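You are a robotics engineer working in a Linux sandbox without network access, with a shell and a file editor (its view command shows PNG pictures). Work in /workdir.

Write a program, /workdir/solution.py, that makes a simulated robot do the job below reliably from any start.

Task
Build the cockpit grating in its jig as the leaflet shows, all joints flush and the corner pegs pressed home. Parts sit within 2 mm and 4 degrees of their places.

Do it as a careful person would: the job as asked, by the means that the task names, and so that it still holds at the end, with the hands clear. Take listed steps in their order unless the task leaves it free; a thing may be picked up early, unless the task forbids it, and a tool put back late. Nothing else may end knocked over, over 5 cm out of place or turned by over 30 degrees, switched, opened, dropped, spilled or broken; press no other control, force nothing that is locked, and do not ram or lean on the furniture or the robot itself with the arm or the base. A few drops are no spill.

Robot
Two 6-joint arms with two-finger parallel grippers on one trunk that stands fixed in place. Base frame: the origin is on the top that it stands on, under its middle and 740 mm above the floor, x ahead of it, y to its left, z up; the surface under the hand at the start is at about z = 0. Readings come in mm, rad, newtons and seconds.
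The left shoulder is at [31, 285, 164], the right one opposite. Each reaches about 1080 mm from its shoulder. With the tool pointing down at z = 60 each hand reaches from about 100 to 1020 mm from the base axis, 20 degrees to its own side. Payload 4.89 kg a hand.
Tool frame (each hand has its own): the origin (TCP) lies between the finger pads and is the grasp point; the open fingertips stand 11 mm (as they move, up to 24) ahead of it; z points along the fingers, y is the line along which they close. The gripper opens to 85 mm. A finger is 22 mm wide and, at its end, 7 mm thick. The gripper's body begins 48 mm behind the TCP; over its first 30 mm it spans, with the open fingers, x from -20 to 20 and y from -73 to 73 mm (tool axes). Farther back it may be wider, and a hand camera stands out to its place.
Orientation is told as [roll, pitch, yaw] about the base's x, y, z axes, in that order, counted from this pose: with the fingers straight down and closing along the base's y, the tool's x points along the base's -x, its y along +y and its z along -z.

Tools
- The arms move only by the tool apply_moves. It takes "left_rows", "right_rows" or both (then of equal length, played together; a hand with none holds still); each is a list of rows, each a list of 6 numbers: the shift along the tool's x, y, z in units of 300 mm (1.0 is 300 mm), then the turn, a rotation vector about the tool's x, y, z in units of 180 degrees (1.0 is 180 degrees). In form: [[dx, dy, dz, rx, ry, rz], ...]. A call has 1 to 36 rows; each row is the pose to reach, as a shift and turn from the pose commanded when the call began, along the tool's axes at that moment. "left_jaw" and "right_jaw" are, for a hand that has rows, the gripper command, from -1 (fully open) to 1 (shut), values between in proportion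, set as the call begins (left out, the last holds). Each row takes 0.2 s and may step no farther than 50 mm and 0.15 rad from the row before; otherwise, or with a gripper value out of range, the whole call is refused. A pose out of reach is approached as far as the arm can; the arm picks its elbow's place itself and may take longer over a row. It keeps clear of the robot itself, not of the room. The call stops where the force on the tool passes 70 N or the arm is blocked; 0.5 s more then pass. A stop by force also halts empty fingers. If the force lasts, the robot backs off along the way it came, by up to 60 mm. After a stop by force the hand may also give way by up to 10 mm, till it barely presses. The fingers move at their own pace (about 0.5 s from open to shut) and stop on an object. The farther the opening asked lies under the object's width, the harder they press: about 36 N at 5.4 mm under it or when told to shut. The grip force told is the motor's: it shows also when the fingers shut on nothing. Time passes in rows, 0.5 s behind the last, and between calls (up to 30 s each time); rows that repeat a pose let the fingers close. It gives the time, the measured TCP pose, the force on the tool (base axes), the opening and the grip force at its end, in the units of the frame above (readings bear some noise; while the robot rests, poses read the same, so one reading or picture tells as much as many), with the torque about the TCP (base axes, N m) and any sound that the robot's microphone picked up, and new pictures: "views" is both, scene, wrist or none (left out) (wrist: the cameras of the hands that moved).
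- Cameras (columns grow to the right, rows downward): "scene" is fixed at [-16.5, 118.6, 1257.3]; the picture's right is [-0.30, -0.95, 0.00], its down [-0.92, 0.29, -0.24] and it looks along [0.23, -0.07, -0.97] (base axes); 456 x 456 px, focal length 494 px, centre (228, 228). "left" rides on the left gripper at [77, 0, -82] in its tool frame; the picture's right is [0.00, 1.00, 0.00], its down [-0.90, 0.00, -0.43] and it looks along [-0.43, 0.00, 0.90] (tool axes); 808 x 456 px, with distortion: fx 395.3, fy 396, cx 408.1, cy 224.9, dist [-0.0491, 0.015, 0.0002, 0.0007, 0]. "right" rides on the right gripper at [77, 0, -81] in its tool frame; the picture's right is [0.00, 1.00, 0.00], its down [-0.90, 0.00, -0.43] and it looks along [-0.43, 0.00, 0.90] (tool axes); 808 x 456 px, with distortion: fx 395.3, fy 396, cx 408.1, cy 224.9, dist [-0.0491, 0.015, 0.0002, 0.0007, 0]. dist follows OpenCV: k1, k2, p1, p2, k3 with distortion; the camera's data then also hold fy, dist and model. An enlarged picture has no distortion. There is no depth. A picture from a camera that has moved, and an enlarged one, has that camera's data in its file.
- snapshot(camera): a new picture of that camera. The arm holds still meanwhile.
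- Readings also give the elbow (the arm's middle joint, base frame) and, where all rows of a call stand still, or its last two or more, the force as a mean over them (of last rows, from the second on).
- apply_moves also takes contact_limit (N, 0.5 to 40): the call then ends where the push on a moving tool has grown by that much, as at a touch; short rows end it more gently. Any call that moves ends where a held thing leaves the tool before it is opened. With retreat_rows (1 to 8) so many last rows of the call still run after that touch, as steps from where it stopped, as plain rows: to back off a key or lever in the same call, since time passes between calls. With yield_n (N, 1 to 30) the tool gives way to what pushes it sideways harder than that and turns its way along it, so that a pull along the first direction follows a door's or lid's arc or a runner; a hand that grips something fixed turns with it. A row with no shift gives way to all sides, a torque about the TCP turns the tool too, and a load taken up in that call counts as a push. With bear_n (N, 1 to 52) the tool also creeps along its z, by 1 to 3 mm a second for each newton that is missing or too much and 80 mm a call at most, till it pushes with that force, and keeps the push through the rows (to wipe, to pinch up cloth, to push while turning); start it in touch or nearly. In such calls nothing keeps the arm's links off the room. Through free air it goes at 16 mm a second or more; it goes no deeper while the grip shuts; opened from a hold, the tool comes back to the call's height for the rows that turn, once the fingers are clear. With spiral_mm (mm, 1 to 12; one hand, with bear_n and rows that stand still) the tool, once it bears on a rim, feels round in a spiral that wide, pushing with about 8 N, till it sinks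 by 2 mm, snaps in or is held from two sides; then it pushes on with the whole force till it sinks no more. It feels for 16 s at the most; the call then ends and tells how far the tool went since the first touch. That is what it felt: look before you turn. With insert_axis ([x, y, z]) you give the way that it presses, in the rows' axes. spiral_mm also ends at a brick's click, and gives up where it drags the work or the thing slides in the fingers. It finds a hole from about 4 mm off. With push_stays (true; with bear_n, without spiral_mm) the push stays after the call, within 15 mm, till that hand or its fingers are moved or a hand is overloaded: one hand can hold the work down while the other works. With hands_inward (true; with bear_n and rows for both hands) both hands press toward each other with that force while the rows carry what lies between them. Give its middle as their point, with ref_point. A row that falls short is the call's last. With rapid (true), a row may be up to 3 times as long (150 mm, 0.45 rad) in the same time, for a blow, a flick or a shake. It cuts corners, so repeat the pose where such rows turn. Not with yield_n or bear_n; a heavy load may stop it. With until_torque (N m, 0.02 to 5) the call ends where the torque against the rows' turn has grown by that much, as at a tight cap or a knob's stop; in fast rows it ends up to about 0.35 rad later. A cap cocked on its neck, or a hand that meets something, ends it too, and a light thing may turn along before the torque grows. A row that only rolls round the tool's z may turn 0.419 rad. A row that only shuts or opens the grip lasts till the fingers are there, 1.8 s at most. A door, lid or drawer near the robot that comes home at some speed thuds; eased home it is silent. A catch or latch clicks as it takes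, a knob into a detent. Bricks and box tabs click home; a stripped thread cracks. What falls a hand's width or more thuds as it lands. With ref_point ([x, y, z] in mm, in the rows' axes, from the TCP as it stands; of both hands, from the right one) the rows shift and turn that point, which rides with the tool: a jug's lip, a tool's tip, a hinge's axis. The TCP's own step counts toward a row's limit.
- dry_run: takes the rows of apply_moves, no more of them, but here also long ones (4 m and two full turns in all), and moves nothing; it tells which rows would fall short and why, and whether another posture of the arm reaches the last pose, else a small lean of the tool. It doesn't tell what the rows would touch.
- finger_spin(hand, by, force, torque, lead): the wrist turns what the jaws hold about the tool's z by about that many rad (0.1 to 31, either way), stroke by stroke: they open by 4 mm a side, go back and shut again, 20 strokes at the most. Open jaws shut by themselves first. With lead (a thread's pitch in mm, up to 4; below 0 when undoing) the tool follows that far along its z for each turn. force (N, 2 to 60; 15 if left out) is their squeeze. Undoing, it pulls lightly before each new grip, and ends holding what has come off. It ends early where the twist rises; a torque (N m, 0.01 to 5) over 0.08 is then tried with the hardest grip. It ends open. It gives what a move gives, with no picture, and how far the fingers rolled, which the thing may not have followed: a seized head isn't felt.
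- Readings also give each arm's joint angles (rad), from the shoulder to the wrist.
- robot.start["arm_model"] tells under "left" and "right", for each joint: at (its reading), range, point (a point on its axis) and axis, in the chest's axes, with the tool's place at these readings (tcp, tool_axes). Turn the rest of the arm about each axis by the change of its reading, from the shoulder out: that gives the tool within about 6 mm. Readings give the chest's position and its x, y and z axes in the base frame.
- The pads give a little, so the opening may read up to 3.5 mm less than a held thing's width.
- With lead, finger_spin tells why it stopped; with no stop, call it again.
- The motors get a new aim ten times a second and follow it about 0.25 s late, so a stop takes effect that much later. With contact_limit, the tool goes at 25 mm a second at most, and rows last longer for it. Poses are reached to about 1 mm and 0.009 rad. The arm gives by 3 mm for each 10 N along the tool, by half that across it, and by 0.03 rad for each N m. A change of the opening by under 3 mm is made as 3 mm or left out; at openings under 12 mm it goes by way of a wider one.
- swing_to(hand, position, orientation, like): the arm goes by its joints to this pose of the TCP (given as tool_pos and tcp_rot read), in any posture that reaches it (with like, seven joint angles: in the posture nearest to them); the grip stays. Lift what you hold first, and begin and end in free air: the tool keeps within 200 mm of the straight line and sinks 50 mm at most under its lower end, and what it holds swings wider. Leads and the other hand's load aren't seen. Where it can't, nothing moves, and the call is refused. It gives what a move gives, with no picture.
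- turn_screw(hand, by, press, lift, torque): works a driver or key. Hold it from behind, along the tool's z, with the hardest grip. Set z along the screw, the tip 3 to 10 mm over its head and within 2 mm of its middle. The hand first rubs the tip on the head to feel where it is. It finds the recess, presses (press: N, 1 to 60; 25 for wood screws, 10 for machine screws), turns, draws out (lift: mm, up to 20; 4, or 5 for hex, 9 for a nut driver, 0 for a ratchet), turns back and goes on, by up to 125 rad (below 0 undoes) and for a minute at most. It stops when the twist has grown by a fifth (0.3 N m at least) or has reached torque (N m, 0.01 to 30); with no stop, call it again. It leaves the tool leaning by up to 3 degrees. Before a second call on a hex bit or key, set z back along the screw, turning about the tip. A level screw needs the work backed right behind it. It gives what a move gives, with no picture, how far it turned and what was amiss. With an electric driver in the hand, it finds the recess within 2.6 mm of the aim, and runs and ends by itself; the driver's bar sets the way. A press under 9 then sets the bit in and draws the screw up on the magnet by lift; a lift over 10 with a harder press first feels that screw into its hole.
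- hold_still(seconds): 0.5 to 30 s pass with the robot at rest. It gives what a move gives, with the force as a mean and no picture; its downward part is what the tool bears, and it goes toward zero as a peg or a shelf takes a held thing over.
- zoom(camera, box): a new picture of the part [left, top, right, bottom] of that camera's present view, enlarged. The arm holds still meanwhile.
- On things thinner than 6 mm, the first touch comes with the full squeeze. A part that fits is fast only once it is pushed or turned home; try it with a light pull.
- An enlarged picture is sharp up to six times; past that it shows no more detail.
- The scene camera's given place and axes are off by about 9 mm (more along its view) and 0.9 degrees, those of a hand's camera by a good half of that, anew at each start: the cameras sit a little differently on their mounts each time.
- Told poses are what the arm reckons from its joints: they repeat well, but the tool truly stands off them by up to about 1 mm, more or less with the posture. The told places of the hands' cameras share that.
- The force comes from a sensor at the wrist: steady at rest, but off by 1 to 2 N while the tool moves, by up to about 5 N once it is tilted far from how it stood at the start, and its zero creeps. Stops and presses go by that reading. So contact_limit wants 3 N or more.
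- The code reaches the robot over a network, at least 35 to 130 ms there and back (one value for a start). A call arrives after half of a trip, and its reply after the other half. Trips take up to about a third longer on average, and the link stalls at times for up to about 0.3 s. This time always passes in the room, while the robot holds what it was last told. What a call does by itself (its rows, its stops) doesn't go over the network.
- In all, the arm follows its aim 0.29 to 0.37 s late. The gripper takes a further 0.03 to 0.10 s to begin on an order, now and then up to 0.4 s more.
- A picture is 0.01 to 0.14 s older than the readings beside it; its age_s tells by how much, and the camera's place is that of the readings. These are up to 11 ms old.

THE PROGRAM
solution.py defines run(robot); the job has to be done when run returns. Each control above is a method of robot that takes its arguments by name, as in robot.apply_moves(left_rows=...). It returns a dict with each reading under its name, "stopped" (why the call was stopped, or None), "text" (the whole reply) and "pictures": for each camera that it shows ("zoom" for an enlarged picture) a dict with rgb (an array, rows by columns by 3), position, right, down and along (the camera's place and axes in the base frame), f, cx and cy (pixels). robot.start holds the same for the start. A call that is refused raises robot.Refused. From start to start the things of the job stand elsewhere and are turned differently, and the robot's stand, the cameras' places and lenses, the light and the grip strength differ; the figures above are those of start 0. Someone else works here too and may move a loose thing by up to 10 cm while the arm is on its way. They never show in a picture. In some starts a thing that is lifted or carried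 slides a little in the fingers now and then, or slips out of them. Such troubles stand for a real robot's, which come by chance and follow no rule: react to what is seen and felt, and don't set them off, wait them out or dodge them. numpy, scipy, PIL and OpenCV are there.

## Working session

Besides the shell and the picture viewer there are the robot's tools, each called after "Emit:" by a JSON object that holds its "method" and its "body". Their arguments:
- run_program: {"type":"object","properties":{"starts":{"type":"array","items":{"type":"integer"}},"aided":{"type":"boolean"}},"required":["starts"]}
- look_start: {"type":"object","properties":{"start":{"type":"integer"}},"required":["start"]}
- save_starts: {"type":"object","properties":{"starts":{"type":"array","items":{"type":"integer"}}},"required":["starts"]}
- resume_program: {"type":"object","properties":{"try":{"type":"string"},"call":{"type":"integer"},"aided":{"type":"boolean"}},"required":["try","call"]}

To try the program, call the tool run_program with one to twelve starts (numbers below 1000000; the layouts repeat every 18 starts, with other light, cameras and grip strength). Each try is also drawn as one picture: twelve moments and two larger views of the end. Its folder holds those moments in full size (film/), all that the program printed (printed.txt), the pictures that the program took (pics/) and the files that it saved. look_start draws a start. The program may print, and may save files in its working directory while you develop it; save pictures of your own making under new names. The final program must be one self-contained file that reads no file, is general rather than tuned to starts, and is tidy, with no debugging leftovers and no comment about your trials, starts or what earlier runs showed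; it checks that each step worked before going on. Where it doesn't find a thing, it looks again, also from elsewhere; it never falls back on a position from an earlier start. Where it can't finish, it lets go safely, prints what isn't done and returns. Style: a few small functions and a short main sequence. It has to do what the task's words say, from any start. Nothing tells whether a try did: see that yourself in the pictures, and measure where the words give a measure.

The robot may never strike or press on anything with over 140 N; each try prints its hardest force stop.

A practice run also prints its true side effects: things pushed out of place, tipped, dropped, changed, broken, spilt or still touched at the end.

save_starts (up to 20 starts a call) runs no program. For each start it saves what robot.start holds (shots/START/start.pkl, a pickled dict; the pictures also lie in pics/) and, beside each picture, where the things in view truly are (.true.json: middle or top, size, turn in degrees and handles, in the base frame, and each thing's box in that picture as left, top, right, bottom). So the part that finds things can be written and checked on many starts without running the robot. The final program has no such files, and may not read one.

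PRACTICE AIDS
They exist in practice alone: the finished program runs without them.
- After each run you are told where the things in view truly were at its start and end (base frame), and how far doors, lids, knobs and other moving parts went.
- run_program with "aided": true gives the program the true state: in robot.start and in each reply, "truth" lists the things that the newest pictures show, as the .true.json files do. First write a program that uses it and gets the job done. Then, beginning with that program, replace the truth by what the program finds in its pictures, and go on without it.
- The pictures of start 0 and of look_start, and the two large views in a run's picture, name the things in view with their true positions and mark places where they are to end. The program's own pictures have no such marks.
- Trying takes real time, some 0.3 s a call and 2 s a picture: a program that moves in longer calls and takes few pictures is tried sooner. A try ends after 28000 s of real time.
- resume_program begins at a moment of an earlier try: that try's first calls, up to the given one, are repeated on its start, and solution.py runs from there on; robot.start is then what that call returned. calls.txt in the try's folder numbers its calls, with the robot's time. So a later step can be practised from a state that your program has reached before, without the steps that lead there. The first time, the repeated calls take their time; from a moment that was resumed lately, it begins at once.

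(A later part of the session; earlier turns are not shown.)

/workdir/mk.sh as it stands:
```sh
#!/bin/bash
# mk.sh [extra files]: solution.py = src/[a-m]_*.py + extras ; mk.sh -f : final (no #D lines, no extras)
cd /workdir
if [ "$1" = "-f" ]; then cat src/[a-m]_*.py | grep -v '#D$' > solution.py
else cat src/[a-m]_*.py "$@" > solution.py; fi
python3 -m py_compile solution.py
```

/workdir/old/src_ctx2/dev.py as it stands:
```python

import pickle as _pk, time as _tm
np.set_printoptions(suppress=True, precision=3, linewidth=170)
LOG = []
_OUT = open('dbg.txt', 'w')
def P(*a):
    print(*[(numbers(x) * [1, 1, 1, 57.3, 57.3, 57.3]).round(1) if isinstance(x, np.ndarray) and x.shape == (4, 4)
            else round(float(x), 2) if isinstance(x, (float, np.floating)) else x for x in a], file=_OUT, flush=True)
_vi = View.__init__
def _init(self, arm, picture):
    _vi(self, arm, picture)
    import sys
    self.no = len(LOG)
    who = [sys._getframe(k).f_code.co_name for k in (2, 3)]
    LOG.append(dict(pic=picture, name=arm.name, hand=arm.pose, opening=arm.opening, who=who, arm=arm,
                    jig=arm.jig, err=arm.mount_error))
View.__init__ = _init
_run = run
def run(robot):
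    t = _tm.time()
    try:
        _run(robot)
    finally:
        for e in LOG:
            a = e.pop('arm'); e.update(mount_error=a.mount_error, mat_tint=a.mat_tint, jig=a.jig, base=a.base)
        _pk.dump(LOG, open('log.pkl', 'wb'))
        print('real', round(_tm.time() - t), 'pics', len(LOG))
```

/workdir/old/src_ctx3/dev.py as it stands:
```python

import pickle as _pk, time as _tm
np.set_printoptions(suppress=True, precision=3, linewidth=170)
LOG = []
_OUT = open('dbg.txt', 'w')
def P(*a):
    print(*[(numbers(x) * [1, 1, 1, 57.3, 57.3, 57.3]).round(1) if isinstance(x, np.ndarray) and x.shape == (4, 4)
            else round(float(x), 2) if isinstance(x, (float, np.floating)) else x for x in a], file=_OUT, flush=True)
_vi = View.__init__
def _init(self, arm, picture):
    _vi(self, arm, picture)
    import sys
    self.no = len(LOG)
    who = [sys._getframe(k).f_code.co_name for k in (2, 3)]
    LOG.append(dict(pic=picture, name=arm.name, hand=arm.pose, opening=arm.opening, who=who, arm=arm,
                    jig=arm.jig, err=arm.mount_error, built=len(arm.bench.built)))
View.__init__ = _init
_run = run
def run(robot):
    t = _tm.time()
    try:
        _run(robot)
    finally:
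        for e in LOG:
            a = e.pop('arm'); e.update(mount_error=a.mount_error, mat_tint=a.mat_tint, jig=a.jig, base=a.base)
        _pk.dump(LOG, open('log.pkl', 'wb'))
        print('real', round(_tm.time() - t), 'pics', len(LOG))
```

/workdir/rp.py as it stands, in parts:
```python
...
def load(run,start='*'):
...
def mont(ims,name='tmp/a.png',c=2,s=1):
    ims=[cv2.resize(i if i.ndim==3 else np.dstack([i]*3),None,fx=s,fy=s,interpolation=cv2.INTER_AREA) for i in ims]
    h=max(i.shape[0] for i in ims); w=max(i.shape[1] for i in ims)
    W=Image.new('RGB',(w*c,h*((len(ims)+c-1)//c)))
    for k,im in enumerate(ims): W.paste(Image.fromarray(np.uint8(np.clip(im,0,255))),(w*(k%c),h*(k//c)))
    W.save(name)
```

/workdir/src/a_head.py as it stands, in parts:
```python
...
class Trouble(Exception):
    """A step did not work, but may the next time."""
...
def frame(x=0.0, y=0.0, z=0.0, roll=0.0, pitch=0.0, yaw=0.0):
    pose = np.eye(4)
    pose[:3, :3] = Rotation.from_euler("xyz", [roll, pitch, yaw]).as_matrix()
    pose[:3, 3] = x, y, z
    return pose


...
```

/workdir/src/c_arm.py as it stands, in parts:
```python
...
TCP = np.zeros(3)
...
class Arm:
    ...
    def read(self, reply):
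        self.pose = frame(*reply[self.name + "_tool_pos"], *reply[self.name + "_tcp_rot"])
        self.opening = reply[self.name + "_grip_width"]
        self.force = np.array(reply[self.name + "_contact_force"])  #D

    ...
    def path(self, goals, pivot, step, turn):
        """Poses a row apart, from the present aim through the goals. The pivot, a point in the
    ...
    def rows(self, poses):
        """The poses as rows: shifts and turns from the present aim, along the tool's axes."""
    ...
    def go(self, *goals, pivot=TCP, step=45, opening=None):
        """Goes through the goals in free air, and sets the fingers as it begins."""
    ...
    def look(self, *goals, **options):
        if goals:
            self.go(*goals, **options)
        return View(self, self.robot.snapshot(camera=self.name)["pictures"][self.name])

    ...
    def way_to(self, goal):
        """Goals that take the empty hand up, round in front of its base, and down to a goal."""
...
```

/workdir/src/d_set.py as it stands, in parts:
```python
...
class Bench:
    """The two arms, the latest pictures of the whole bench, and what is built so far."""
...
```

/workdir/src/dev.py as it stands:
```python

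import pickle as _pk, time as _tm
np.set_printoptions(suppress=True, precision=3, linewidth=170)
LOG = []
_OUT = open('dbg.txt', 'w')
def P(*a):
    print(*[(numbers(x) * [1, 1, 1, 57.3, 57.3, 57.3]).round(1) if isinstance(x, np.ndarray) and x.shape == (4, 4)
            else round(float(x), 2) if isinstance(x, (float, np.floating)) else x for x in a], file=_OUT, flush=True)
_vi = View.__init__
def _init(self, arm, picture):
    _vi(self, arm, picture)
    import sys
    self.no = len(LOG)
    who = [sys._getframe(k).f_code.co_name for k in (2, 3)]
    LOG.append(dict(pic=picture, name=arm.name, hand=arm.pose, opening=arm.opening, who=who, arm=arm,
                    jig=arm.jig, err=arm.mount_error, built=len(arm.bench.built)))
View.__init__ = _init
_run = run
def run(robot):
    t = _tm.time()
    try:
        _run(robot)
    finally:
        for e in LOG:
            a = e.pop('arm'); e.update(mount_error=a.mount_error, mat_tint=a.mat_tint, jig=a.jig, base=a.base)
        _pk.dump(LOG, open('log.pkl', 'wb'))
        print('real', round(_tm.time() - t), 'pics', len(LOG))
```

Emit:
{"method": "run_program", "body": {"starts": [7,8,9,10,11,12]}}

```text
start 7: the program ran to its end; ended at 1327 s after 759 calls; force stops 0; side effects: none; picture: runs/030_start7/film.png
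truly, at the start (base frame, mm): long frame rail middle [383.0, 607.0, 10.0], turned -6.0 degrees; long batten middle [429.0, 407.0, 10.0], turned 173.0 degrees; corner peg middle [500.0, 87.0, 5.0], turned -127.0 degrees; corner peg middle [465.0, -74.0, 5.0], turned -96.0 degrees; corner peg middle [540.0, -238.0, 5.0], turned 17.0 degrees; corner peg middle [510.0, 19.0, 5.0], turned 30.0 degrees; leaflet middle [647.0, 63.0, 133.0], turned -91.0 degrees; bar clamp middle [670.0, 630.0, 15.0], turned 86.0 degrees
truly, at the end (base frame, mm): long frame rail middle [430.0, 100.0, 25.0], turned -90.0 degrees; long batten middle [345.0, 100.0, 25.0], turned 90.0 degrees; long batten middle [385.0, 100.0, 25.0], turned -90.0 degrees; long batten middle [305.0, 100.0, 25.0], turned 90.0 degrees; short frame rail middle [345.0, 225.0, 25.0], turned 0.0 degrees; short frame rail middle [345.0, -25.0, 25.0], turned 0.0 degrees; short batten middle [345.0, 180.0, 25.0], turned 0.0 degrees; ash batten middle [345.0, 140.0, 25.0], turned 0.0 degrees; short batten middle [345.0, 20.0, 25.0], turned 0.0 degrees; ash batten middle [345.0, 60.0, 25.0], turned 0.0 degrees; short batten middle [345.0, 100.0, 25.0], turned 0.0 degrees; corner peg middle [430.0, 225.0, 33.0], turned -99.0 degrees
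short batten: it is no longer where it was seen
short batten: it stands 9 mm off its proper height
short batten: it is no longer where it was seen
ash batten: it is no longer where it was seen
corner peg: the fingers find no room beside it
corner peg: the fingers find no room beside it
corner peg: the right arm was held up: stopped in row 15 (right hand): the held thing left the tool; the commanded pose is now the measured one
The grating is built.
real 458 pics 118

start 8: the program ran to its end; ended at 418 s after 366 calls; force stops 0; side effects: none; picture: runs/030_start8/film.png
truly, at the start (base frame, mm): long frame rail middle [309.0, 339.0, 10.0], turned -4.0 degrees; long frame rail middle [313.0, 430.0, 10.0], turned 1.0 degrees; long batten middle [103.0, 139.0, 10.0], turned 86.0 degrees; long batten middle [320.0, 471.0, 10.0], turned 0.0 degrees; long batten middle [394.0, 539.0, 10.0], turned -14.0 degrees; short frame rail middle [195.0, 55.0, 10.0], turned -84.0 degrees; short frame rail middle [235.0, -86.0, 10.0], turned -1.0 degrees; short batten middle [295.0, -150.0, 10.0], turned -2.0 degrees; ash batten middle [295.0, -193.0, 10.0], turned 1.0 degrees; short batten middle [285.0, -240.0, 10.0], turned 1.0 degrees; ash batten middle [58.0, -198.0, 10.0], turned 81.0 degrees; short batten middle [279.0, -366.0, 10.0], turned 6.0 degrees; corner peg middle [621.0, -134.0, 5.0], turned -13.0 degrees; corner peg middle [237.0, -282.0, 5.0], turned 121.0 degrees; corner peg middle [291.0, -451.0, 5.0], turned -178.0 degrees; corner peg middle [523.0, -103.0, 5.0], turned 101.0 degrees
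truly, at the end (base frame, mm): long frame rail middle [430.0, 100.0, 25.0], turned -90.0 degrees; long frame rail middle [260.0, 100.0, 25.0], turned -90.0 degrees; long batten middle [385.0, 100.0, 25.0], turned 90.0 degrees; long batten middle [305.0, 100.0, 25.0], turned -90.0 degrees; long batten middle [345.0, 100.0, 25.0], turned -90.0 degrees; short frame rail middle [195.0, 55.0, 10.0], turned -84.0 degrees; short frame rail middle [345.0, 225.0, 25.0], turned 0.0 degrees; short batten middle [295.0, -150.0, 10.0], turned -2.0 degrees; ash batten middle [295.0, -193.0, 10.0], turned 1.0 degrees; short batten middle [285.0, -240.0, 10.0], turned 1.0 degrees; ash batten middle [58.0, -198.0, 10.0], turned 81.0 degrees; short batten middle [279.0, -366.0, 10.0], turned 6.0 degrees; corner peg middle [237.0, -282.0, 5.0], turned 121.0 degrees; corner peg middle [291.0, -451.0, 5.0], turned -178.0 degrees; corner peg middle [523.0, -103.0, 5.0], turned 101.0 degrees; leaflet middle [610.0, 168.0, 133.0], turned -83.0 degrees
short frame rail: the right arm was held up: out of reach
short frame rail: the right arm was held up: out of reach
short frame rail: the right arm was held up: out of reach
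short frame rail: the right arm was held up: out of reach
short frame rail: the right arm was held up: out of reach
short frame rail: the right arm was held up: out of reach
short frame rail: the right arm was held up: out of reach
short frame rail: the right arm was held up: out of reach
short frame rail: the right arm was held up: out of reach
short frame rail: the right arm was held up: out of reach
short frame rail: the right arm was held up: out of reach
short frame rail: the right arm was held up: out of reach
Stopped, as the short frame rail can't be set in its place. Not built in: short frame rail, short frame rail, short batten, short batten, short batten, ash batten, ash batten, corner peg, corner peg, corner peg, corner peg.
real 144 pics 40

start 9: the program ran to its end; ended at 1678 s after 1596 calls; force stops 0; side effects: none; picture: runs/030_start9/film.png
truly, at the start (base frame, mm): long frame rail middle [345.0, 138.0, 10.0], turned 12.0 degrees; long frame rail middle [325.0, 220.0, 10.0], turned -1.0 degrees; long batten middle [383.0, 276.0, 10.0], turned -3.0 degrees; long batten middle [272.0, 347.0, 10.0], turned 6.0 degrees; long batten middle [347.0, 465.0, 10.0], turned 179.0 degrees; short frame rail middle [230.0, -84.0, 10.0], turned -71.0 degrees; short frame rail middle [257.0, -244.0, 10.0], turned -4.0 degrees; short batten middle [336.0, -293.0, 10.0], turned -1.0 degrees; ash batten middle [345.0, -350.0, 10.0], turned 0.0 degrees; short batten middle [353.0, -401.0, 10.0], turned -1.0 degrees; ash batten middle [311.0, -447.0, 10.0], turned 178.0 degrees; short batten middle [304.0, -535.0, 10.0], turned 8.0 degrees; corner peg middle [478.0, -557.0, 5.0], turned 138.0 degrees; corner peg middle [607.0, -236.0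, 5.0], turned -153.0 degrees; corner peg middle [646.0, -314.0, 5.0], turned 23.0 degrees; leaflet middle [717.0, 7.0, 133.0], turned -89.0 degrees
truly, at the end (base frame, mm): long frame rail middle [310.0, -50.0, 25.0], turned 90.0 degrees; long frame rail middle [480.0, -50.0, 25.0], turned -90.0 degrees; long batten middle [395.0, -50.0, 25.0], turned -90.0 degrees; long batten middle [435.0, -50.0, 25.0], turned -90.0 degrees; long batten middle [355.0, -50.0, 25.0], turned 90.0 degrees; short frame rail middle [395.0, 75.0, 25.0], turned 0.0 degrees; short frame rail middle [395.0, -175.0, 25.0], turned 0.0 degrees; short batten middle [395.0, -130.0, 25.0], turned 0.0 degrees; ash batten middle [395.0, -90.0, 25.0], turned 0.0 degrees; short batten middle [395.0, -50.0, 25.0], turned 0.0 degrees; ash batten middle [395.0, -10.0, 25.0], turned 0.0 degrees; short batten middle [395.0, 30.0, 25.0], turned 0.0 degrees; corner peg middle [89.0, -300.0, 5.0], turned 41.0 degrees
short frame rail: the right arm was held up: stopped in row 4 (right hand): the held thing left the tool; the commanded pose is now the measured one
corner peg: the right arm was held up: out of reach
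corner peg: neither arm reaches it
corner peg: neither arm reaches it
corner peg: neither arm reaches it
corner peg: neither arm reaches it
corner peg: neither arm reaches it
corner peg: neither arm reaches it
corner peg: neither arm reaches it
corner peg: neither arm reaches it
corner peg: neither arm reaches it
corner peg: neither arm reaches it
corner peg: neither arm reaches it
Stopped, as the corner peg can't be set in its place. Not built in: corner peg, corner peg, corner peg, corner peg.
real 859 pics 192

start 10: the program ran to its end; ended at 2139 s after 1429 calls; force stops 2, the hardest at 73 N; side effects: none; picture: runs/030_start10/film.png
truly, at the start (base frame, mm): long frame rail middle [338.0, 301.0, 10.0], turned 178.0 degrees; long frame rail middle [300.0, 369.0, 10.0], turned -2.0 degrees; long batten middle [333.0, 429.0, 10.0], turned 2.0 degrees; long batten middle [330.0, 483.0, 10.0], turned 1.0 degrees; long batten middle [149.0, 558.0, 10.0], turned -5.0 degrees; short frame rail middle [155.0, 134.0, 10.0], turned 114.0 degrees; short frame rail middle [280.0, -104.0, 10.0], turned 0.0 degrees; short batten middle [199.0, -144.0, 10.0], turned 0.0 degrees; ash batten middle [263.0, -194.0, 10.0], turned -2.0 degrees; short batten middle [296.0, -251.0, 10.0], turned 4.0 degrees; ash batten middle [285.0, -302.0, 10.0], turned 5.0 degrees; short batten middle [188.0, -463.0, 10.0], turned -105.0 degrees; corner peg middle [344.0, -67.0, 5.0], turned -98.0 degrees; corner peg middle [570.0, -240.0, 5.0], turned -13.0 degrees; corner peg middle [506.0, 81.0, 5.0], turned 75.0 degrees; corner peg middle [388.0, -387.0, 5.0], turned 57.0 degrees
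truly, at the end (base frame, mm): long frame rail middle [430.0, 100.0, 25.0], turned 90.0 degrees; long frame rail middle [260.0, 100.0, 25.0], turned -90.0 degrees; long batten middle [345.0, 100.0, 25.0], turned -90.0 degrees; long batten middle [385.0, 100.0, 25.0], turned -90.0 degrees; long batten middle [305.0, 100.0, 25.0], turned -90.0 degrees; short frame rail middle [345.0, 225.0, 25.0], turned 180.0 degrees; short frame rail middle [345.0, -25.0, 25.0], turned 0.0 degrees; short batten middle [345.0, 181.0, 25.0], turned 0.0 degrees; ash batten middle [345.0, 140.0, 25.0], turned 0.0 degrees; short batten middle [345.0, 20.0, 25.0], turned 0.0 degrees; ash batten middle [345.0, 60.0, 25.0], turned 0.0 degrees; short batten middle [345.0, 100.0, 25.0], turned -180.0 degrees; corner peg middle [344.0, -67.0, 5.0], turned -98.0 degrees; corner peg middle [430.0, 225.0, 33.0], turned -140.0 degrees
corner peg: the fingers find no room beside it
corner peg: the fingers find no room beside it
corner peg: the left arm was held up: stopped in row 3 (left hand): the force on the tool passed its limit at 70 N (the readings are from after the stop); the commanded pose is now the measured one
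corner peg: the fingers find no room beside it
corner peg: the fingers find no room beside it
corner peg: the fingers find no room beside it
corner peg: the fingers find no room beside it
corner peg: the fingers find no room beside it
corner peg: the fingers find no room beside it
corner peg: the fingers find no room beside it
corner peg: the fingers find no room beside it
corner peg: the fingers find no room beside it
Stopped, as the corner peg can't be set in its place. Not built in: corner peg.
real 791 pics 234

start 11: the program ran to its end; ended at 2172 s after 1128 calls; force stops 0; side effects: none; picture: runs/030_start11/film.png
truly, at the start (base frame, mm): long frame rail middle [322.0, 245.0, 10.0], turned 0.0 degrees; long frame rail middle [285.0, 323.0, 10.0], turned -2.0 degrees; long batten middle [370.0, 372.0, 10.0], turned 0.0 degrees; long batten middle [349.0, 413.0, 10.0], turned -2.0 degrees; long batten middle [403.0, 576.0, 10.0], turned 144.0 degrees; short frame rail middle [206.0, 74.0, 10.0], turned -63.0 degrees; short frame rail middle [273.0, -139.0, 10.0], turned -14.0 degrees; short batten middle [330.0, -206.0, 10.0], turned 0.0 degrees; ash batten middle [357.0, -247.0, 10.0], turned -1.0 degrees; short batten middle [242.0, -297.0, 10.0], turned -176.0 degrees; ash batten middle [591.0, -304.0, 10.0], turned -98.0 degrees; short batten middle [273.0, -468.0, 10.0], turned 2.0 degrees; corner peg middle [133.0, -132.0, 5.0], turned -38.0 degrees; corner peg middle [274.0, -374.0, 5.0], turned 110.0 degrees; corner peg middle [540.0, 8.0, 5.0], turned -175.0 degrees; corner peg middle [532.0, -129.0, 5.0], turned 67.0 degrees
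truly, at the end (base frame, mm): long frame rail middle [480.0, 50.0, 25.0], turned -90.0 degrees; long frame rail middle [310.0, 50.0, 25.0], turned -90.0 degrees; long batten middle [355.0, 50.0, 25.0], turned -90.0 degrees; long batten middle [395.0, 50.0, 25.0], turned -90.0 degrees; long batten middle [435.0, 50.0, 25.0], turned 90.0 degrees; short frame rail middle [395.0, -75.0, 25.0], turned 0.0 degrees; short frame rail middle [395.0, 175.0, 25.0], turned 0.0 degrees; short batten middle [395.0, 50.0, 25.0], turned 0.0 degrees; ash batten middle [395.0, 90.0, 25.0], turned 0.0 degrees; short batten middle [395.0, -30.0, 25.0], turned 0.0 degrees; ash batten middle [395.0, 10.0, 25.0], turned -180.0 degrees; short batten middle [395.0, 130.0, 25.0], turned 180.0 degrees; corner peg middle [479.0, 175.0, 33.0], turned -123.0 degrees; corner peg middle [403.0, -284.0, 5.0], turned 55.0 degrees
long frame rail: it is no longer where it was seen
corner peg: the left arm was held up: out of reach
corner peg: it does not go into its place
corner peg: it does not go into its place
corner peg: it does not go into its place
corner peg: the right arm was held up: stopped in row 8 (right hand): the held thing left the tool; the commanded pose is now the measured one
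corner peg: it does not go into its place
corner peg: it does not go into its place
corner peg: it does not go into its place
corner peg: it does not go into its place
corner peg: it does not go into its place
Stopped, as the corner peg can't be set in its place. Not built in: corner peg, corner peg.
real 934 pics 158

start 12: the program ran to its end; ended at 1538 s after 918 calls; force stops 0; side effects: none; picture: runs/030_start12/film.png
truly, at the start (base frame, mm): long frame rail middle [336.0, 233.0, 10.0], turned -3.0 degrees; long frame rail middle [337.0, 296.0, 10.0], turned 0.0 degrees; long batten middle [360.0, 353.0, 10.0], turned 0.0 degrees; long batten middle [423.0, 415.0, 10.0], turned -180.0 degrees; long batten middle [398.0, 574.0, 10.0], turned 53.0 degrees; short frame rail middle [181.0, 42.0, 10.0], turned 102.0 degrees; short frame rail middle [288.0, -124.0, 10.0], turned -2.0 degrees; short batten middle [254.0, -183.0, 10.0], turned -6.0 degrees; ash batten middle [228.0, -269.0, 10.0], turned 26.0 degrees; short batten middle [502.0, -299.0, 10.0], turned 83.0 degrees; ash batten middle [291.0, -388.0, 10.0], turned -3.0 degrees; short batten middle [367.0, -516.0, 10.0], turned 172.0 degrees; corner peg middle [485.0, -66.0, 5.0], turned -50.0 degrees; corner peg middle [480.0, 112.0, 5.0], turned 138.0 degrees; corner peg middle [468.0, -11.0, 5.0], turned -169.0 degrees; leaflet middle [636.0, 158.0, 133.0], turned -86.0 degrees
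truly, at the end (base frame, mm): long frame rail middle [430.0, 50.0, 25.0], turned -90.0 degrees; long frame rail middle [260.0, 50.0, 25.0], turned 90.0 degrees; long batten middle [305.0, 50.0, 25.0], turned -90.0 degrees; long batten middle [385.0, 50.0, 25.0], turned 90.0 degrees; long batten middle [345.0, 50.0, 25.0], turned 90.0 degrees; short frame rail middle [345.0, 175.0, 25.0], turned 180.0 degrees; short frame rail middle [345.0, -75.0, 25.0], turned 0.0 degrees; short batten middle [344.0, 130.0, 25.0], turned 0.0 degrees; ash batten middle [344.0, 90.0, 25.0], turned 0.0 degrees; short batten middle [345.0, 50.0, 25.0], turned 0.0 degrees; ash batten middle [326.0, 10.0, 35.0], turned 180.0 degrees; short batten middle [326.0, -30.0, 35.0], turned -180.0 degrees; corner peg middle [485.0, -66.0, 5.0], turned -50.0 degrees; corner peg middle [480.0, 112.0, 5.0], turned 138.0 degrees; corner peg middle [468.0, -11.0, 5.0], turned -169.0 degrees
corner peg: the fingers find no room beside it
corner peg: the fingers find no room beside it
corner peg: the fingers find no room beside it
corner peg: the fingers find no room beside it
corner peg: the fingers find no room beside it
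corner peg: the fingers find no room beside it
corner peg: the fingers find no room beside it
corner peg: the fingers find no room beside it
corner peg: the fingers find no room beside it
corner peg: the fingers find no room beside it
corner peg: the fingers find no room beside it
corner peg: the fingers find no room beside it
Stopped, as the corner peg can't be set in its place. Not built in: corner peg, corner peg, corner peg, corner peg.
real 524 pics 191
```

```bash
cd /workdir && echo "--8"; tail -8 runs/030_start8/dbg.txt | cut -c1-170; echo "--9"; sed -n '/^corner peg/,$p' runs/030_start9/dbg.txt | cut -c1-150 | grep -v " dry " | head -12;  sed -n '/^corner peg/,$p' runs/030_start9/dbg.txt | grep " dry " | head -34 | sed 's/row [0-9, ]*(//; s/; short by.*//' | uniq -c; echo "--12"; sed -n '/^corner peg/,$p' runs/030_start12/dbg.txt | cut -c1-150 | grep -v " dry "| head -24
```

```text
--8
  dry right : row 1 (row 1: the arm would meet the other arm; short by 30.0 mm and 0.0 rad; another posture of the arm reaches the last
  dry right : row 1, 2, 3 (row 1: the arm would meet the other arm; short by 30.0 mm and 0.0 rad; another posture of the arm reaches th
  dry right : row 1, 3, 4 (row 1: the arm would meet the other arm; short by 30.0 mm and 0.0 rad; no clear posture reaches the last pos
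  dry right : row 1, 2, 3 (row 1: the arm would meet the other arm; short by 30.0 mm and 0.0 rad; no clear posture reaches the last pos
  dry right : row 1, 3, 4 (row 1: the arm would meet the other arm; short by 30.0 mm and 0.0 rad; no clear posture reaches the last pos
  dry right : row 1, 3, 4 (row 1: the arm would meet the other arm; short by 30.0 mm and 0.0 rad; no clear posture reaches the last pos
 hints short frame rail
TROUBLE the right arm was held up: out of reach 40 ['time: 342.1\n', 'time: 417.0\n']
--9
corner peg [120. -85.]
 hints corner peg [ 476. -556.] [ 606. -236.] [  88. -300.] [ 644. -314.] [667.   7.] [678. 436.]
 examine 67 0 [ 476.3 -555.9   -0.9    0.1   -1.1   48.6] 0.89 True
 plan right [ 476.2 -556.     0.     0.     0.    48.6] 5.46 0.38 doubt 0.0 slot [479.3  96.8  49.6   0.   68.2  90. ]
 hover [ 1.3  0.1 -1.4  0.   0.  -0.4] 0.88 True 69
 sunk [-0.1  0.3 -0.1  0.3  0.  -0. ]
 grip 10.0 [0.1 0.1 0.2]
 inhand [ 0.9  0.5  0.3 -0.  -0.2 -0. ] 0.69 False 12 70
 above [ 0.034 -0.57  21.605]
 stuck [ 0.234 -0.57   3.205] [-3.   1.1 13.2]
TROUBLE the right arm was held up: out of reach 71 ['time: 628.2\n', 'time: 861.0\n']
 hints corner peg [ 606. -236.] [  88. -300.] [ 644. -314.] [667.   7.] [678. 436.]
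      7   dry right : row 1: joint 3 at its end (1 is at the shoulder)
      2   dry left  row 9: the arm would meet the other arm
      1   dry left  row 8: the arm would meet the other arm
      1   dry left  row 9: the arm would meet the other arm
      1   dry left  row 8: the arm would meet the other arm
      2   dry left  row 2: the arm would meet the other arm
      2   dry left  row 3: the arm would meet the other arm
      2   dry right : row 5: the arm would meet the robot's body
      2   dry right : row 6: the arm would meet the robot's body
      6   dry left  row 9: the arm would meet the other arm
      2   dry right : row 5: the arm would meet the robot's body
      2   dry left  row 9: the arm would meet the other arm
      1   dry right : row 5: the arm would meet the robot's body
      1   dry right : row 9: the arm would meet the robot's body
      1   dry right : row 5: the arm would meet the robot's body
      1   dry right : row 9: the arm would meet the robot's body
--12
corner peg [120. -85.]
 hints corner peg [484. -67.] [481. 112.] [ 208. -444.] [582. 127.] [467. -11.] [575.  18.]
 examine 65 0 [467.6 -12.2   0.3   1.   -3.6 -83.4] 0.66 False
 examine 67 0 [484.6 -65.5   0.9   0.4  -0.   39.5] 0.88 True
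 plan left [484.6 -65.5   0.    0.    0.   39.5] 5.46 0.38 doubt 0.78 slot [429.8 153.   49.7  -0.   68.2 -90. ]
 hover [ 2.1  0.1 -1.5  0.   0.   0.1] 0.87 True 69
 sunk [-0.9  0.6 -4.7  0.1  0.  -0.2]
TROUBLE the fingers find no room beside it 70 ['time: 831.5\n', 'time: 812.5\n']
 examine 70 0 [467.6 -12.3  -0.2  -0.5  -2.8 -82.8] 0.67 True
 spare [np.int64(-430), np.int64(215)]
 plan right [467.7 -12.    0.    0.    0.  -82.8] 0.0 0.0 doubt 10.0 slot [ 344.7 -379.7   24.8    0.     0.     0. ]
 hover [ 0.  -0.4 -1.1  0.   0.   1.8] 0.68 True 80
 sunk [  0.5  -0.2 -14.2  -0.1  -0.1  -0. ]
TROUBLE the fingers find no room beside it 81 ['time: 878.1\n', 'time: 903.7\n']
 examine 81 0 [467.9 -12.5  -0.6  -0.3  -3.7 -83.2] 0.66 True
 spare [np.int64(-430), np.int64(210)]
 plan right [467.9 -12.2   0.    0.    0.   96.8] 11.5 -0.8 doubt 9.86 slot [335.1 260.3  25.4   0.   45.8 180. ]
 hover [1.6 0.1 0.1 0.  0.  1.7] 0.75 True 91
 sunk [ -0.2   0.6 -14.2   0.1  -0.1  -0.1]
TROUBLE the fingers find no room beside it 92 ['time: 938.6\n', 'time: 964.3\n']
 examine 92 0 [467.6 -12.1  -0.1  -0.3  -1.9 -82.4] 0.65 True
 spare [np.int64(-555), np.int64(210)]
 plan right [467.6 -11.9   0.    0.    0.  -82.4] 11.5 -0.8 doubt 10.0 slot [ 354.4 -504.7   25.4    0.    45.8    0. ]
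 hover [ 0.3 -0.7 -0.2  0.   0.   2.1] 0.68 True 102
```

```bash
cd /workdir && echo "--11"; sed -n '/^corner peg/,$p' runs/030_start11/dbg.txt | cut -c1-150 | grep -v " dry " | head -60; echo "--7"; grep -B9 -A12 "it stands 9" runs/030_start7/dbg.txt | cut -c1-150
```

```text
--11
corner peg [120. -85.]
 hints corner peg [ 134. -131.] [ 532. -129.] [540.   7.] [ 272. -376.] [640. 116.] [632. 223.]
 examine 67 0 [ 132.7 -130.9   -0.5    0.6   -0.4   52.4] 0.88 True
 plan left [ 132.7 -131.     0.     0.     0.  -127.6] 5.46 0.38 doubt 0.0 slot [ 469.5  155.6   49.7    0.    68.2 -120. ]
 hover [ 1.   1.3 -1.   0.   0.   0.6] 0.88 True 69
 sunk [-0.4  0.2 -0.5  0.1  0.1 -0. ]
 grip 10.1 [ 0.3 -0.7 -0.3]
 inhand [-1.   0.   0.  -0.  -0.1 -0.1] 0.67 False 12 70
 above [-0.103  0.158 21.099]
 stuck [0.197 0.058 5.599] [-2.1  5.4 11.9]
 press 4.88
  bear -1.12 [-2.4 -1.3 30.5] True
corner peg [120.  85.]
 hints corner peg [ 532. -129.] [540.   7.] [ 272. -376.] [640. 116.] [632. 223.]
 examine 71 0 [ 531.8 -129.2   -0.1   -0.2   -1.5  -23.4] 0.89 True
 plan left [ 531.7 -129.1    0.     0.     0.   -23.4] 5.46 0.38 doubt 0.0 slot [310.5 152.9  49.7  -0.   68.2 -90. ]
 hover [ 2.3  0.1 -1.3  0.   0.   1.3] 0.87 True 73
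 sunk [-0.1  0.1 -0.3  0.3 -0.1  0.1]
 grip 10.1 [0.4 0.5 0.2]
 inhand [-1.5 -0.   0.3  0.  -0.3 -0.2] 0.63 False 13 74
 above [-0.139 -0.452 21.019]
 stuck [-0.139 -0.352  6.019] [-0.3  3.1  9.6]
 press 5.98
  bear -1.22 [-1.9  2.4 30.5] True
corner peg [-130.  -85.]
 hints corner peg [540.   7.] [ 272. -376.] [640. 116.] [632. 223.]
 examine 75 0 [540.    7.3   0.8  -0.5   0.6 -83.5] 0.88 True
 plan left [540.    7.3   0.    0.    0.  -83.5] 5.46 0.38 doubt 0.0 slot [480.2 -97.4  49.7  -0.   68.2 -90. ]
 hover [ 1.1  0.9 -1.1  0.   0.  -1. ] 0.84 True 77
 sunk [-0.4  0.1 -0.  -0.   0.  -0.1]
 grip 10.1 [ 0.  -0.2  0.3]
 inhand [-0.1  0.2 -0.1 -0.   0.1  0.1] 0.71 False 13 78
 above [ 0.523  0.269 20.754]
 stuck [ 0.323 -0.131  4.754] [ 0.4  1.8 11.5]
TROUBLE the left arm was held up: out of reach 79 ['time: 1012.2', 'time: 918.8\n']
 hints corner peg [ 272. -376.] [640. 116.] [632. 223.]
 examine 79 0 [644.4 112.3  48.7   1.   -2.2 -37.3] 0.46 False
 examine 81 0 [654.7  85.    7.5  -0.4  -1.4 -34.1] 0.45 True
 examine 83 0 [497.7  76.8  26.2  -1.4  -1.1 -87.1] 0.62 False
 hints corner peg [ 274. -374.] [678. 544.] [ 632. -703.] [ 490. -160.] [489. -87.] [  89. -363.]
 examine 93 0 [ 274.4 -373.8   -0.1    0.5   -0.2   20.5] 0.89 True
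 spare [np.int64(-485), np.int64(210)]
 plan right [ 274.4 -373.8    0.     0.     0.    20.5] 11.27 -0.4 doubt 0.0 slot [ 394.6 -435.1   27.2    0.    22.9    0. ]
 hover [ 0.5  0.6 -1.7  0.   0.   0. ] 0.89 True 103
 sunk [-0.2  0.4 -0.2  0.3 -0.1  0. ]
 grip 10.1 [ 0.5 -0.3  0.3]
 examine 104 0 [ 394.9 -433.7   -0.1    0.3   -0.1   -0.4] 0.89 True
 plan right [ 394.9 -433.7    0.     0.     0.   179.6] 5.46 0.38 doubt 0.0 slot [479.9 -52.4  49.6   0.   68.2  90. ]
 hover [-0.3 -0.1 -0.   0.   0.  -0.1] 0.89 True 106
 sunk [-0.  -0.4 -0.1  0.1  0.1 -0.2]
 grip 9.4 [0.8 0.2 0.2]
 inhand [ 1.   0.8  0.7 -0.  -0.5  0.1] 0.44 False 12 107
 above [ 0.81   0.284 20.892]
 stuck [ 1.01   1.184 15.392] [-1.5 -1.4 12.6]
 stuck [ 4.21   4.384 15.492] [-1.9 -5.6  6.5]
 inhand [-0.4  0.3 -0.  -0.   0.  -0. ] 0.31 False 11 108
 above [-0.271  0.355 21.131]
 stuck [-0.071  2.055 16.431] [-0.2  1.3 13.3]
 stuck [ 0.829  2.355 15.731] [-2.6 -1.4  6.3]
TROUBLE it does not go into its place 109 ['time: 1136.5', 'time: 1282.5']
--7
 hover [ 0.6  1.1 -1.7  0.   0.  -0.1] 0.8 True 54
 sunk [ 0.3  0.4  0.1  0.  -0.1 -0.2]
 grip 18.0 [0.1 0.7 0.4]
 inhand [ 0.9  0.3  0.3 -0.   0.3  0. ] 0.77 True 57 55
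 above [-0.2  0.4 13.  -0.2 -0.1  0.1]
 laid [-0.1  0.5 10.4 -0.2 -0.1  0.1]
 press 9.35
  bear 9.15 [-3.9  0.8 17.5] False
  bear 9.05 [-7.9  2.4 31. ] False
TROUBLE it stands 9 mm off its proper height 56 ['time: 572.5\n', 'time: 555.6\n']
 examine 56 0 [347.5 184.1  25.    4.2  -0.1  -0. ] 0.72 True
 plan left [347.5 183.3  25.    0.   -0.1  -0. ] 31.0 0.0 doubt 0.0 slot [314.  181.4  53.2   0.    0.    0. ]
 hover [ 1.3 -1.3 -3.7  0.   0.  -0.1] 0.67 True 58
 sunk [-0.  -0.4 -0.4  0.1 -0.  -0.2]
 grip 18.0 [ 0.2 -4.6  1.3]
 inhand [-0.8  1.3  0.4  0.1  0.1 -0. ] 0.7 True 71 59
 above [-0.1 -0.  13.   0.3  0.2  0.1]
 laid [ 0.3  0.1  9.3  0.3 -0.1  0.1]
 press -0.55
 press -0.55
short batten [0. 0.]
 hints short batten [ 282. -344.] [ 257. -248.] [359. 469.] [392. 415.] [235. 532.]
```

```bash
cd /workdir && grep -n "TROUBLE" -B7 runs/030_start8/dbg.txt | head -12 | cut -c1-160; for r in "9 861.0" "11 1012.2"; do set -- $r; awk -v t=$2 '{print}' runs/030_start$1/calls.txt | grep -B5 -m1 -E "$(echo $2 | cut -d. -f1)\.[0-9]" | cut -c1-200; done; ls runs/030_start8/film | head -20; echo; sed -n '/^corner peg/,$p' runs/030_start10/dbg.txt | grep -B5 -m1 "force on" | cut -c1-150;  sed -n '/^corner peg/,$p' runs/030_start12/dbg.txt | grep -E "plan|sunk" | cut -c1-100 | paste - - | cut -c1-170
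```

```text
82- plan right [236.  -86.8   0.    0.    0.   -1.1] 31.0 0.0 doubt 0.0 slot [315.2 224.7  52.7   0.    0.   -0.1]
83- hover [ 0.5  0.8 -1.   0.   0.  -0.1] 0.87 True 38
84- sunk [ 0.2 -0.2 -0.8  0.1  0.1 -0.2]
85- grip 28.0 [-0.6 -0.4  1.3]
86- inhand [ 0.3 -0.2  0.1  0.  -0.1 -0.2] 0.92 True 91 39
87- above [-0.  -0.1 12.6  0.1 -0.1 -0.1]
88- laid [-0.1 -0.1  5.5  0.1 -0.1 -0. ]
89:TROUBLE the right arm was held up: out of reach 40 ['time: 342.1\n', 'time: 380.5\n']
--
126-  dry right : row 1, 2, 3, 4 (row 1: the arm would meet the other arm; short by 30.0 mm and 0.0 rad; no clear posture reaches the last 
127-  dry right : row 1, 2, 3, 4 (row 1: the arm would meet the other arm; short by 30.0 mm and 0.0 rad; no clear posture reaches the last 
128-  dry right : row 1, 2, 3 (row 1: the arm would meet the other arm; short by 30.0 mm and 0.0 rad; no clear posture reaches the last pos
474 852.5 s apply_moves
475 855.1 s apply_moves
476 857.0 s apply_moves
477 858.5 s apply_moves
478 859.7 s apply_moves
479 861.0 s apply_moves
551 1003.4 s apply_moves
552 1006.1 s apply_moves
553 1008.0 s apply_moves
554 1009.6 s apply_moves
555 1010.9 s apply_moves
556 1012.2 s apply_moves
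00_0s.png
01_30s.png
02_52s.png
03_77s.png
04_100s.png
05_127s.png
06_162s.png
07_192s.png
08_237s.png
09_295s.png
10_352s.png
11_418s.png

TROUBLE the fingers find no room beside it 132 ['time: 1387.3', 'time: 1419.7']
 examine 132 0 [343.8 -66.2   0.8   0.3   1.   -7.2] 0.78 True
 spare [np.int64(-430), np.int64(210)]
 plan left [343.9 -66.3   0.    0.    0.   -7.2] 0.0 0.0 doubt 10.11 slot [ 345.6 -329.8   24.8    0.     0.     0. ]
 hover [ 1.3 -0.2 -1.5  0.   0.  -1.1] 0.89 True 142
TROUBLE the left arm was held up: stopped in row 3 (left hand): the force on the tool passed its limit at 70 N (the readings are from after the stop);
 plan left [484.6 -65.5   0.    0.    0.   39.5] 5.46 0.38 doubt 0.78 slot [429.8 153.   49.7  -0.  	 sunk [-0.9  0.6 -4.7  0.1  0.  -0.2]
 plan right [467.7 -12.    0.    0.    0.  -82.8] 0.0 0.0 doubt 10.0 slot [ 344.7 -379.7   24.8    0	 sunk [  0.5  -0.2 -14.2  -0.1  -0.1  -0. ]
 plan right [467.9 -12.2   0.    0.    0.   96.8] 11.5 -0.8 doubt 9.86 slot [335.1 260.3  25.4   0. 	 sunk [ -0.2   0.6 -14.2   0.1  -0.1  -0.1]
 plan right [467.6 -11.9   0.    0.    0.  -82.4] 11.5 -0.8 doubt 10.0 slot [ 354.4 -504.7   25.4   	 sunk [  0.4  -0.5 -13.8   0.3  -0.1  -0. ]
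 plan right [467.7 -12.1   0.    0.    0.  -83.4] 0.0 0.0 doubt 13.0 slot [ 344.7 -379.7   24.8    0	 sunk [  0.2  -0.4 -14.2  -0.1   0.1   0.2]
 plan right [467.8 -12.2   0.    0.    0.   97.1] 11.5 -0.8 doubt 12.64 slot [335.1 260.3  25.4   0.	 sunk [  0.6   0.7 -14.4  -0.1  -0.2   0.1]
 plan right [467.9 -12.    0.    0.    0.  -83. ] 11.5 -0.8 doubt 13.0 slot [ 354.4 -509.7   25.4   	 sunk [  0.6  -0.1 -14.2  -0.   -0.1   0. ]
 plan right [467.6 -12.3   0.    0.    0.  -82.9] 0.0 0.0 doubt 16.0 slot [ 344.7 -379.7   24.8    0	 sunk [ -0.6  -0.  -14.2   0.1   0.1   0. ]
 plan right [467.8 -12.2   0.    0.    0.   96. ] 11.5 -0.8 doubt 15.91 slot [335.1 260.3  25.4   0.	 sunk [  0.4   0.  -14.3  -0.2  -0.1  -0.1]
 plan right [467.9 -11.8   0.    0.    0.  -82.7] 11.5 -0.8 doubt 16.0 slot [ 354.4 -509.7   25.4   	 sunk [ -0.   -0.3 -14.1   0.2  -0.3   0.1]
 plan right [467.8 -12.    0.    0.    0.  -83.5] 0.0 0.0 doubt 19.0 slot [ 344.7 -379.7   24.8    0	 sunk [  0.3  -0.1 -14.1   0.2  -0.    0.2]
 plan right [467.9 -12.1   0.    0.    0.   96.8] 11.5 -0.8 doubt 18.87 slot [335.1 260.3  25.4   0.	 sunk [  0.2   0.4 -14.   -0.3  -0.2   0.3]
```

```bash
cd /workdir && python3 - <<'E'
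from PIL import Image
im=Image.open('runs/030_start8/film.png'); print(im.size)
im.crop((100,600,560,1000)).save('tmp/a.png')
E
```

```text
(1280, 1000)
```

View /workdir/tmp/a.png

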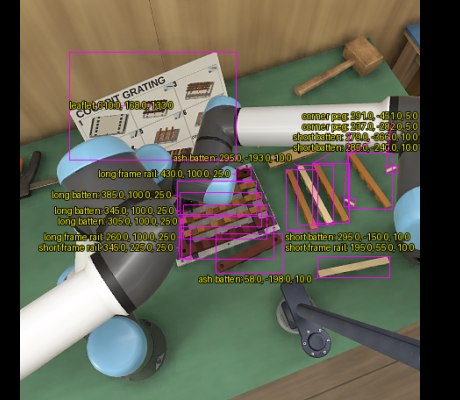

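```bash
cd /workdir && cat > tmp/x.py <<'E'
def run(robot):
    bench = Bench(robot)
    L, R = bench.arms
    for arm in bench.arms:
        x, y = arm.pose[:2, 3]
        arm.go(frame(min(x, 500), arm.side * max(arm.side * y, 100), 330))
    for a in bench.arms:
        a.go(frame(420, a.side*520, 560))
        for yaw in (-a.side*1.57, -a.side*0.7):
            try: a.look(frame(420, a.side*520, 560, 0, 1.35, yaw))
            except Trouble as t: P(t)
        a.go(frame(420, a.side*520, 560))
        a.go(frame(250, a.side*800, 600, yaw=a.side))
    def ok(arm, *g):
        try: return "every row is in reach" in robot.dry_run(**arm.rows(arm.path(g, TCP, 400, 0.8)))["text"]
        except robot.Refused as e: return False
    L.go(frame(400, 100, 300))
    for park in ((250,800,600),(100,840,600),(-120,800,600),(-260,700,600)):
        R.go(frame(park[0], -park[1], park[2], yaw=-1.2))
        P("park", park, R.pose, np.round(robot.hold_still(seconds=0.5)["right_joint angles"],2))
        for pt in ((88,-300),(180,-330),(230,-400),(260,-300),(58,-198)):
            s = ''
            for lean in (0, 0.4, 0.8):
                for yaw in range(-180,180,45):
                    g = frame(*pt, 25, 0, lean, np.radians(yaw))
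                    s += '+' if ok(L, *L.way_to(g)) else '.'
                s += ' '
            P(pt, s)
E
./mk.sh tmp/x.py src/dev.py
```

```text
(no output)
```

Emit:
{"method": "run_program", "body": {"starts": [9]}}

```text
start 9: the program crashed; ended at 20 s after 9 calls; force stops 0; side effects: none; picture: runs/031_start9/film.png
truly, at the start (base frame, mm): long frame rail middle [345.0, 138.0, 10.0], turned 12.0 degrees; long frame rail middle [325.0, 220.0, 10.0], turned -1.0 degrees; long batten middle [383.0, 276.0, 10.0], turned -3.0 degrees; long batten middle [272.0, 347.0, 10.0], turned 6.0 degrees; long batten middle [347.0, 465.0, 10.0], turned 179.0 degrees; short frame rail middle [230.0, -84.0, 10.0], turned -71.0 degrees; short frame rail middle [257.0, -244.0, 10.0], turned -4.0 degrees; short batten middle [336.0, -293.0, 10.0], turned -1.0 degrees; ash batten middle [345.0, -350.0, 10.0], turned 0.0 degrees; short batten middle [353.0, -401.0, 10.0], turned -1.0 degrees; ash batten middle [311.0, -447.0, 10.0], turned 178.0 degrees; short batten middle [304.0, -535.0, 10.0], turned 8.0 degrees; corner peg middle [478.0, -557.0, 5.0], turned 138.0 degrees; corner peg middle [607.0, -236.0, 5.0], turned -153.0 degrees; corner peg middle [646.0, -314.0, 5.0], turned 23.0 degrees; leaflet middle [717.0, 7.0, 133.0], turned -89.0 degrees
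truly, at the end (base frame, mm): long frame rail middle [345.0, 138.0, 10.0], turned 12.0 degrees; long frame rail middle [325.0, 220.0, 10.0], turned -1.0 degrees; long batten middle [383.0, 276.0, 10.0], turned -3.0 degrees; long batten middle [272.0, 347.0, 10.0], turned 6.0 degrees; long batten middle [347.0, 465.0, 10.0], turned 179.0 degrees; short frame rail middle [230.0, -84.0, 10.0], turned -71.0 degrees; short frame rail middle [257.0, -244.0, 10.0], turned -4.0 degrees; short batten middle [336.0, -293.0, 10.0], turned -1.0 degrees; ash batten middle [345.0, -350.0, 10.0], turned 0.0 degrees; short batten middle [353.0, -401.0, 10.0], turned -1.0 degrees; ash batten middle [311.0, -447.0, 10.0], turned 178.0 degrees; short batten middle [304.0, -535.0, 10.0], turned 8.0 degrees; corner peg middle [478.0, -557.0, 5.0], turned 138.0 degrees; corner peg middle [607.0, -236.0, 5.0], turned -153.0 degrees; corner peg middle [646.0, -314.0, 5.0], turned 23.0 degrees
real 5 pics 2
Traceback (most recent call last):
  File "solution.py", line 1090, in run
    _run(robot)
    ~~~~^^^^^^^
  File "solution.py", line 1053, in run
    a.go(frame(250, a.side*800, 600, yaw=a.side))
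    ~~~~^^^^^^^^^^^^^^^^^^^^^^^^^^^^^^^^^^^^^^^^^
  File "solution.py", line 464, in go
    raise Trouble(f"the {self.name} arm was held up: {stopped or 'out of reach'}")
<run_path>.Trouble: the left arm was held up: out of reach
```

```bash
cd /workdir && python3 - <<'E'
def sub(f, a, b):
    s=open(f).read(); assert s.count(a)==1, (f,a,s.count(a)); open(f,'w').write(s.replace(a,b))
sub('src/c_arm.py','''                raise Trouble(f"the {self.name} arm was held up''','''                P(" held", self.pose, leg[-1], [l[:150] for l in self.text.split("\\n") if self.name + "_joint" in l or not l.startswith(("left_", "right_", "time", "chest"))])  #D
                raise Trouble(f"the {self.name} arm was held up''')
s=open('tmp/x.py').read()
s=s.replace("        a.go(frame(250, a.side*800, 600, yaw=a.side))\n","        with suppress(Trouble): a.go(frame(250, a.side*800, 500, yaw=a.side))\n").replace(",600)",",500)").replace("        R.go(frame(park","        with suppress(Trouble): R.go(frame(park")
open('tmp/x.py','w').write(s)
E
./mk.sh tmp/x.py src/dev.py
```

```text
(no output)
```

Emit:
{"method": "run_program", "body": {"starts": [7]}}

```text
start 7: the program ran to its end; ended at 74 s after 505 calls; force stops 0; side effects: none; picture: runs/032_start7/film.png
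truly, at the start (base frame, mm): long frame rail middle [383.0, 607.0, 10.0], turned -6.0 degrees; long batten middle [429.0, 407.0, 10.0], turned 173.0 degrees; corner peg middle [500.0, 87.0, 5.0], turned -127.0 degrees; corner peg middle [465.0, -74.0, 5.0], turned -96.0 degrees; corner peg middle [540.0, -238.0, 5.0], turned 17.0 degrees; corner peg middle [510.0, 19.0, 5.0], turned 30.0 degrees; leaflet middle [647.0, 63.0, 133.0], turned -91.0 degrees; bar clamp middle [670.0, 630.0, 15.0], turned 86.0 degrees
truly, at the end (base frame, mm): 
real 62 pics 4
```

```bash
cd /workdir && cut -c1-330 runs/032_start7/dbg.txt; python3 - <<'E'
import pickle,numpy as np
from rp import mont
L=pickle.load(open('runs/032_start7/log.pkl','rb'))
mont([e['pic']['rgb'] for e in L],s=0.6)
E
```

```text
 held [238.7 790.9 490.   -1.3   1.5  59.5] [250.  800.  500.    0.    0.   57.3] ['left_joint angles: [-1.459, -0.155, 0.0, 1.33, 1.141, 1.56, -0.422]', "left joints allow a turn about the tool's z of: [2.618, -3.316]"]
 held [ 238.6 -790.4  490.5    1.2    1.5  -59.4] [ 250.  -800.   500.     0.     0.   -57.3] ['right_joint angles: [-1.459, -0.155, 0.0, 1.328, 1.141, 1.562, -0.422]', "right joints allow a turn about the tool's z of: [3.316, -2.618]"]
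park (250, 800, 500) [ 250.4 -800.1  499.3   -0.     0.1  -68.8] [-1.43 -0.13  0.    1.29  1.16  1.57 -0.22]
(88, -300) ........ ........ ......+. 
(180, -330) ........ ........ ........ 
(230, -400) ........ ........ ........ 
(260, -300) ........ ........ .....+.. 
(58, -198) ++++++++ ++++++.. ++..++.. 
park (100, 840, 500) [ 100.  -839.7  499.8   -0.     0.1  -68.8] [-1.8  -0.14  0.    1.3   1.16  1.57 -0.6 ]
(88, -300) ........ ........ ......+. 
(180, -330) ........ ........ ........ 
(230, -400) ........ ........ ........ 
(260, -300) .++..... ....++++ ....++++ 
(58, -198) ++++++++ ++++++.. ++..++.. 
park (-120, 800, 500) [-120.1 -799.4  500.6   -0.     0.1  -68.8] [-2.34 -0.14  0.    1.3   1.16  1.57 -1.14]
(88, -300) ........ ........ ......+. 
(180, -330) ++..+... ....++.. ....++.. 
(230, -400) ........ ........ .....++. 
(260, -300) ++++++++ ++++++++ +...++++ 
(58, -198) ++++++++ ++++++.. ++.+++.. 
park (-260, 700, 500) [-259.6 -699.8  501.1   -0.     0.1  -68.8] [-2.74 -0.13  0.    1.29  1.16  1.57 -1.54]
(88, -300) ........ ........ ......+. 
(180, -330) ++..+... ....++.. ....++.. 
(230, -400) ++.+.+.+ ....+++. .....++. 
(260, -300) ++++++++ ++++++++ +...++++ 
(58, -198) ++++++++ ++++++.. ++.+++.. 
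```

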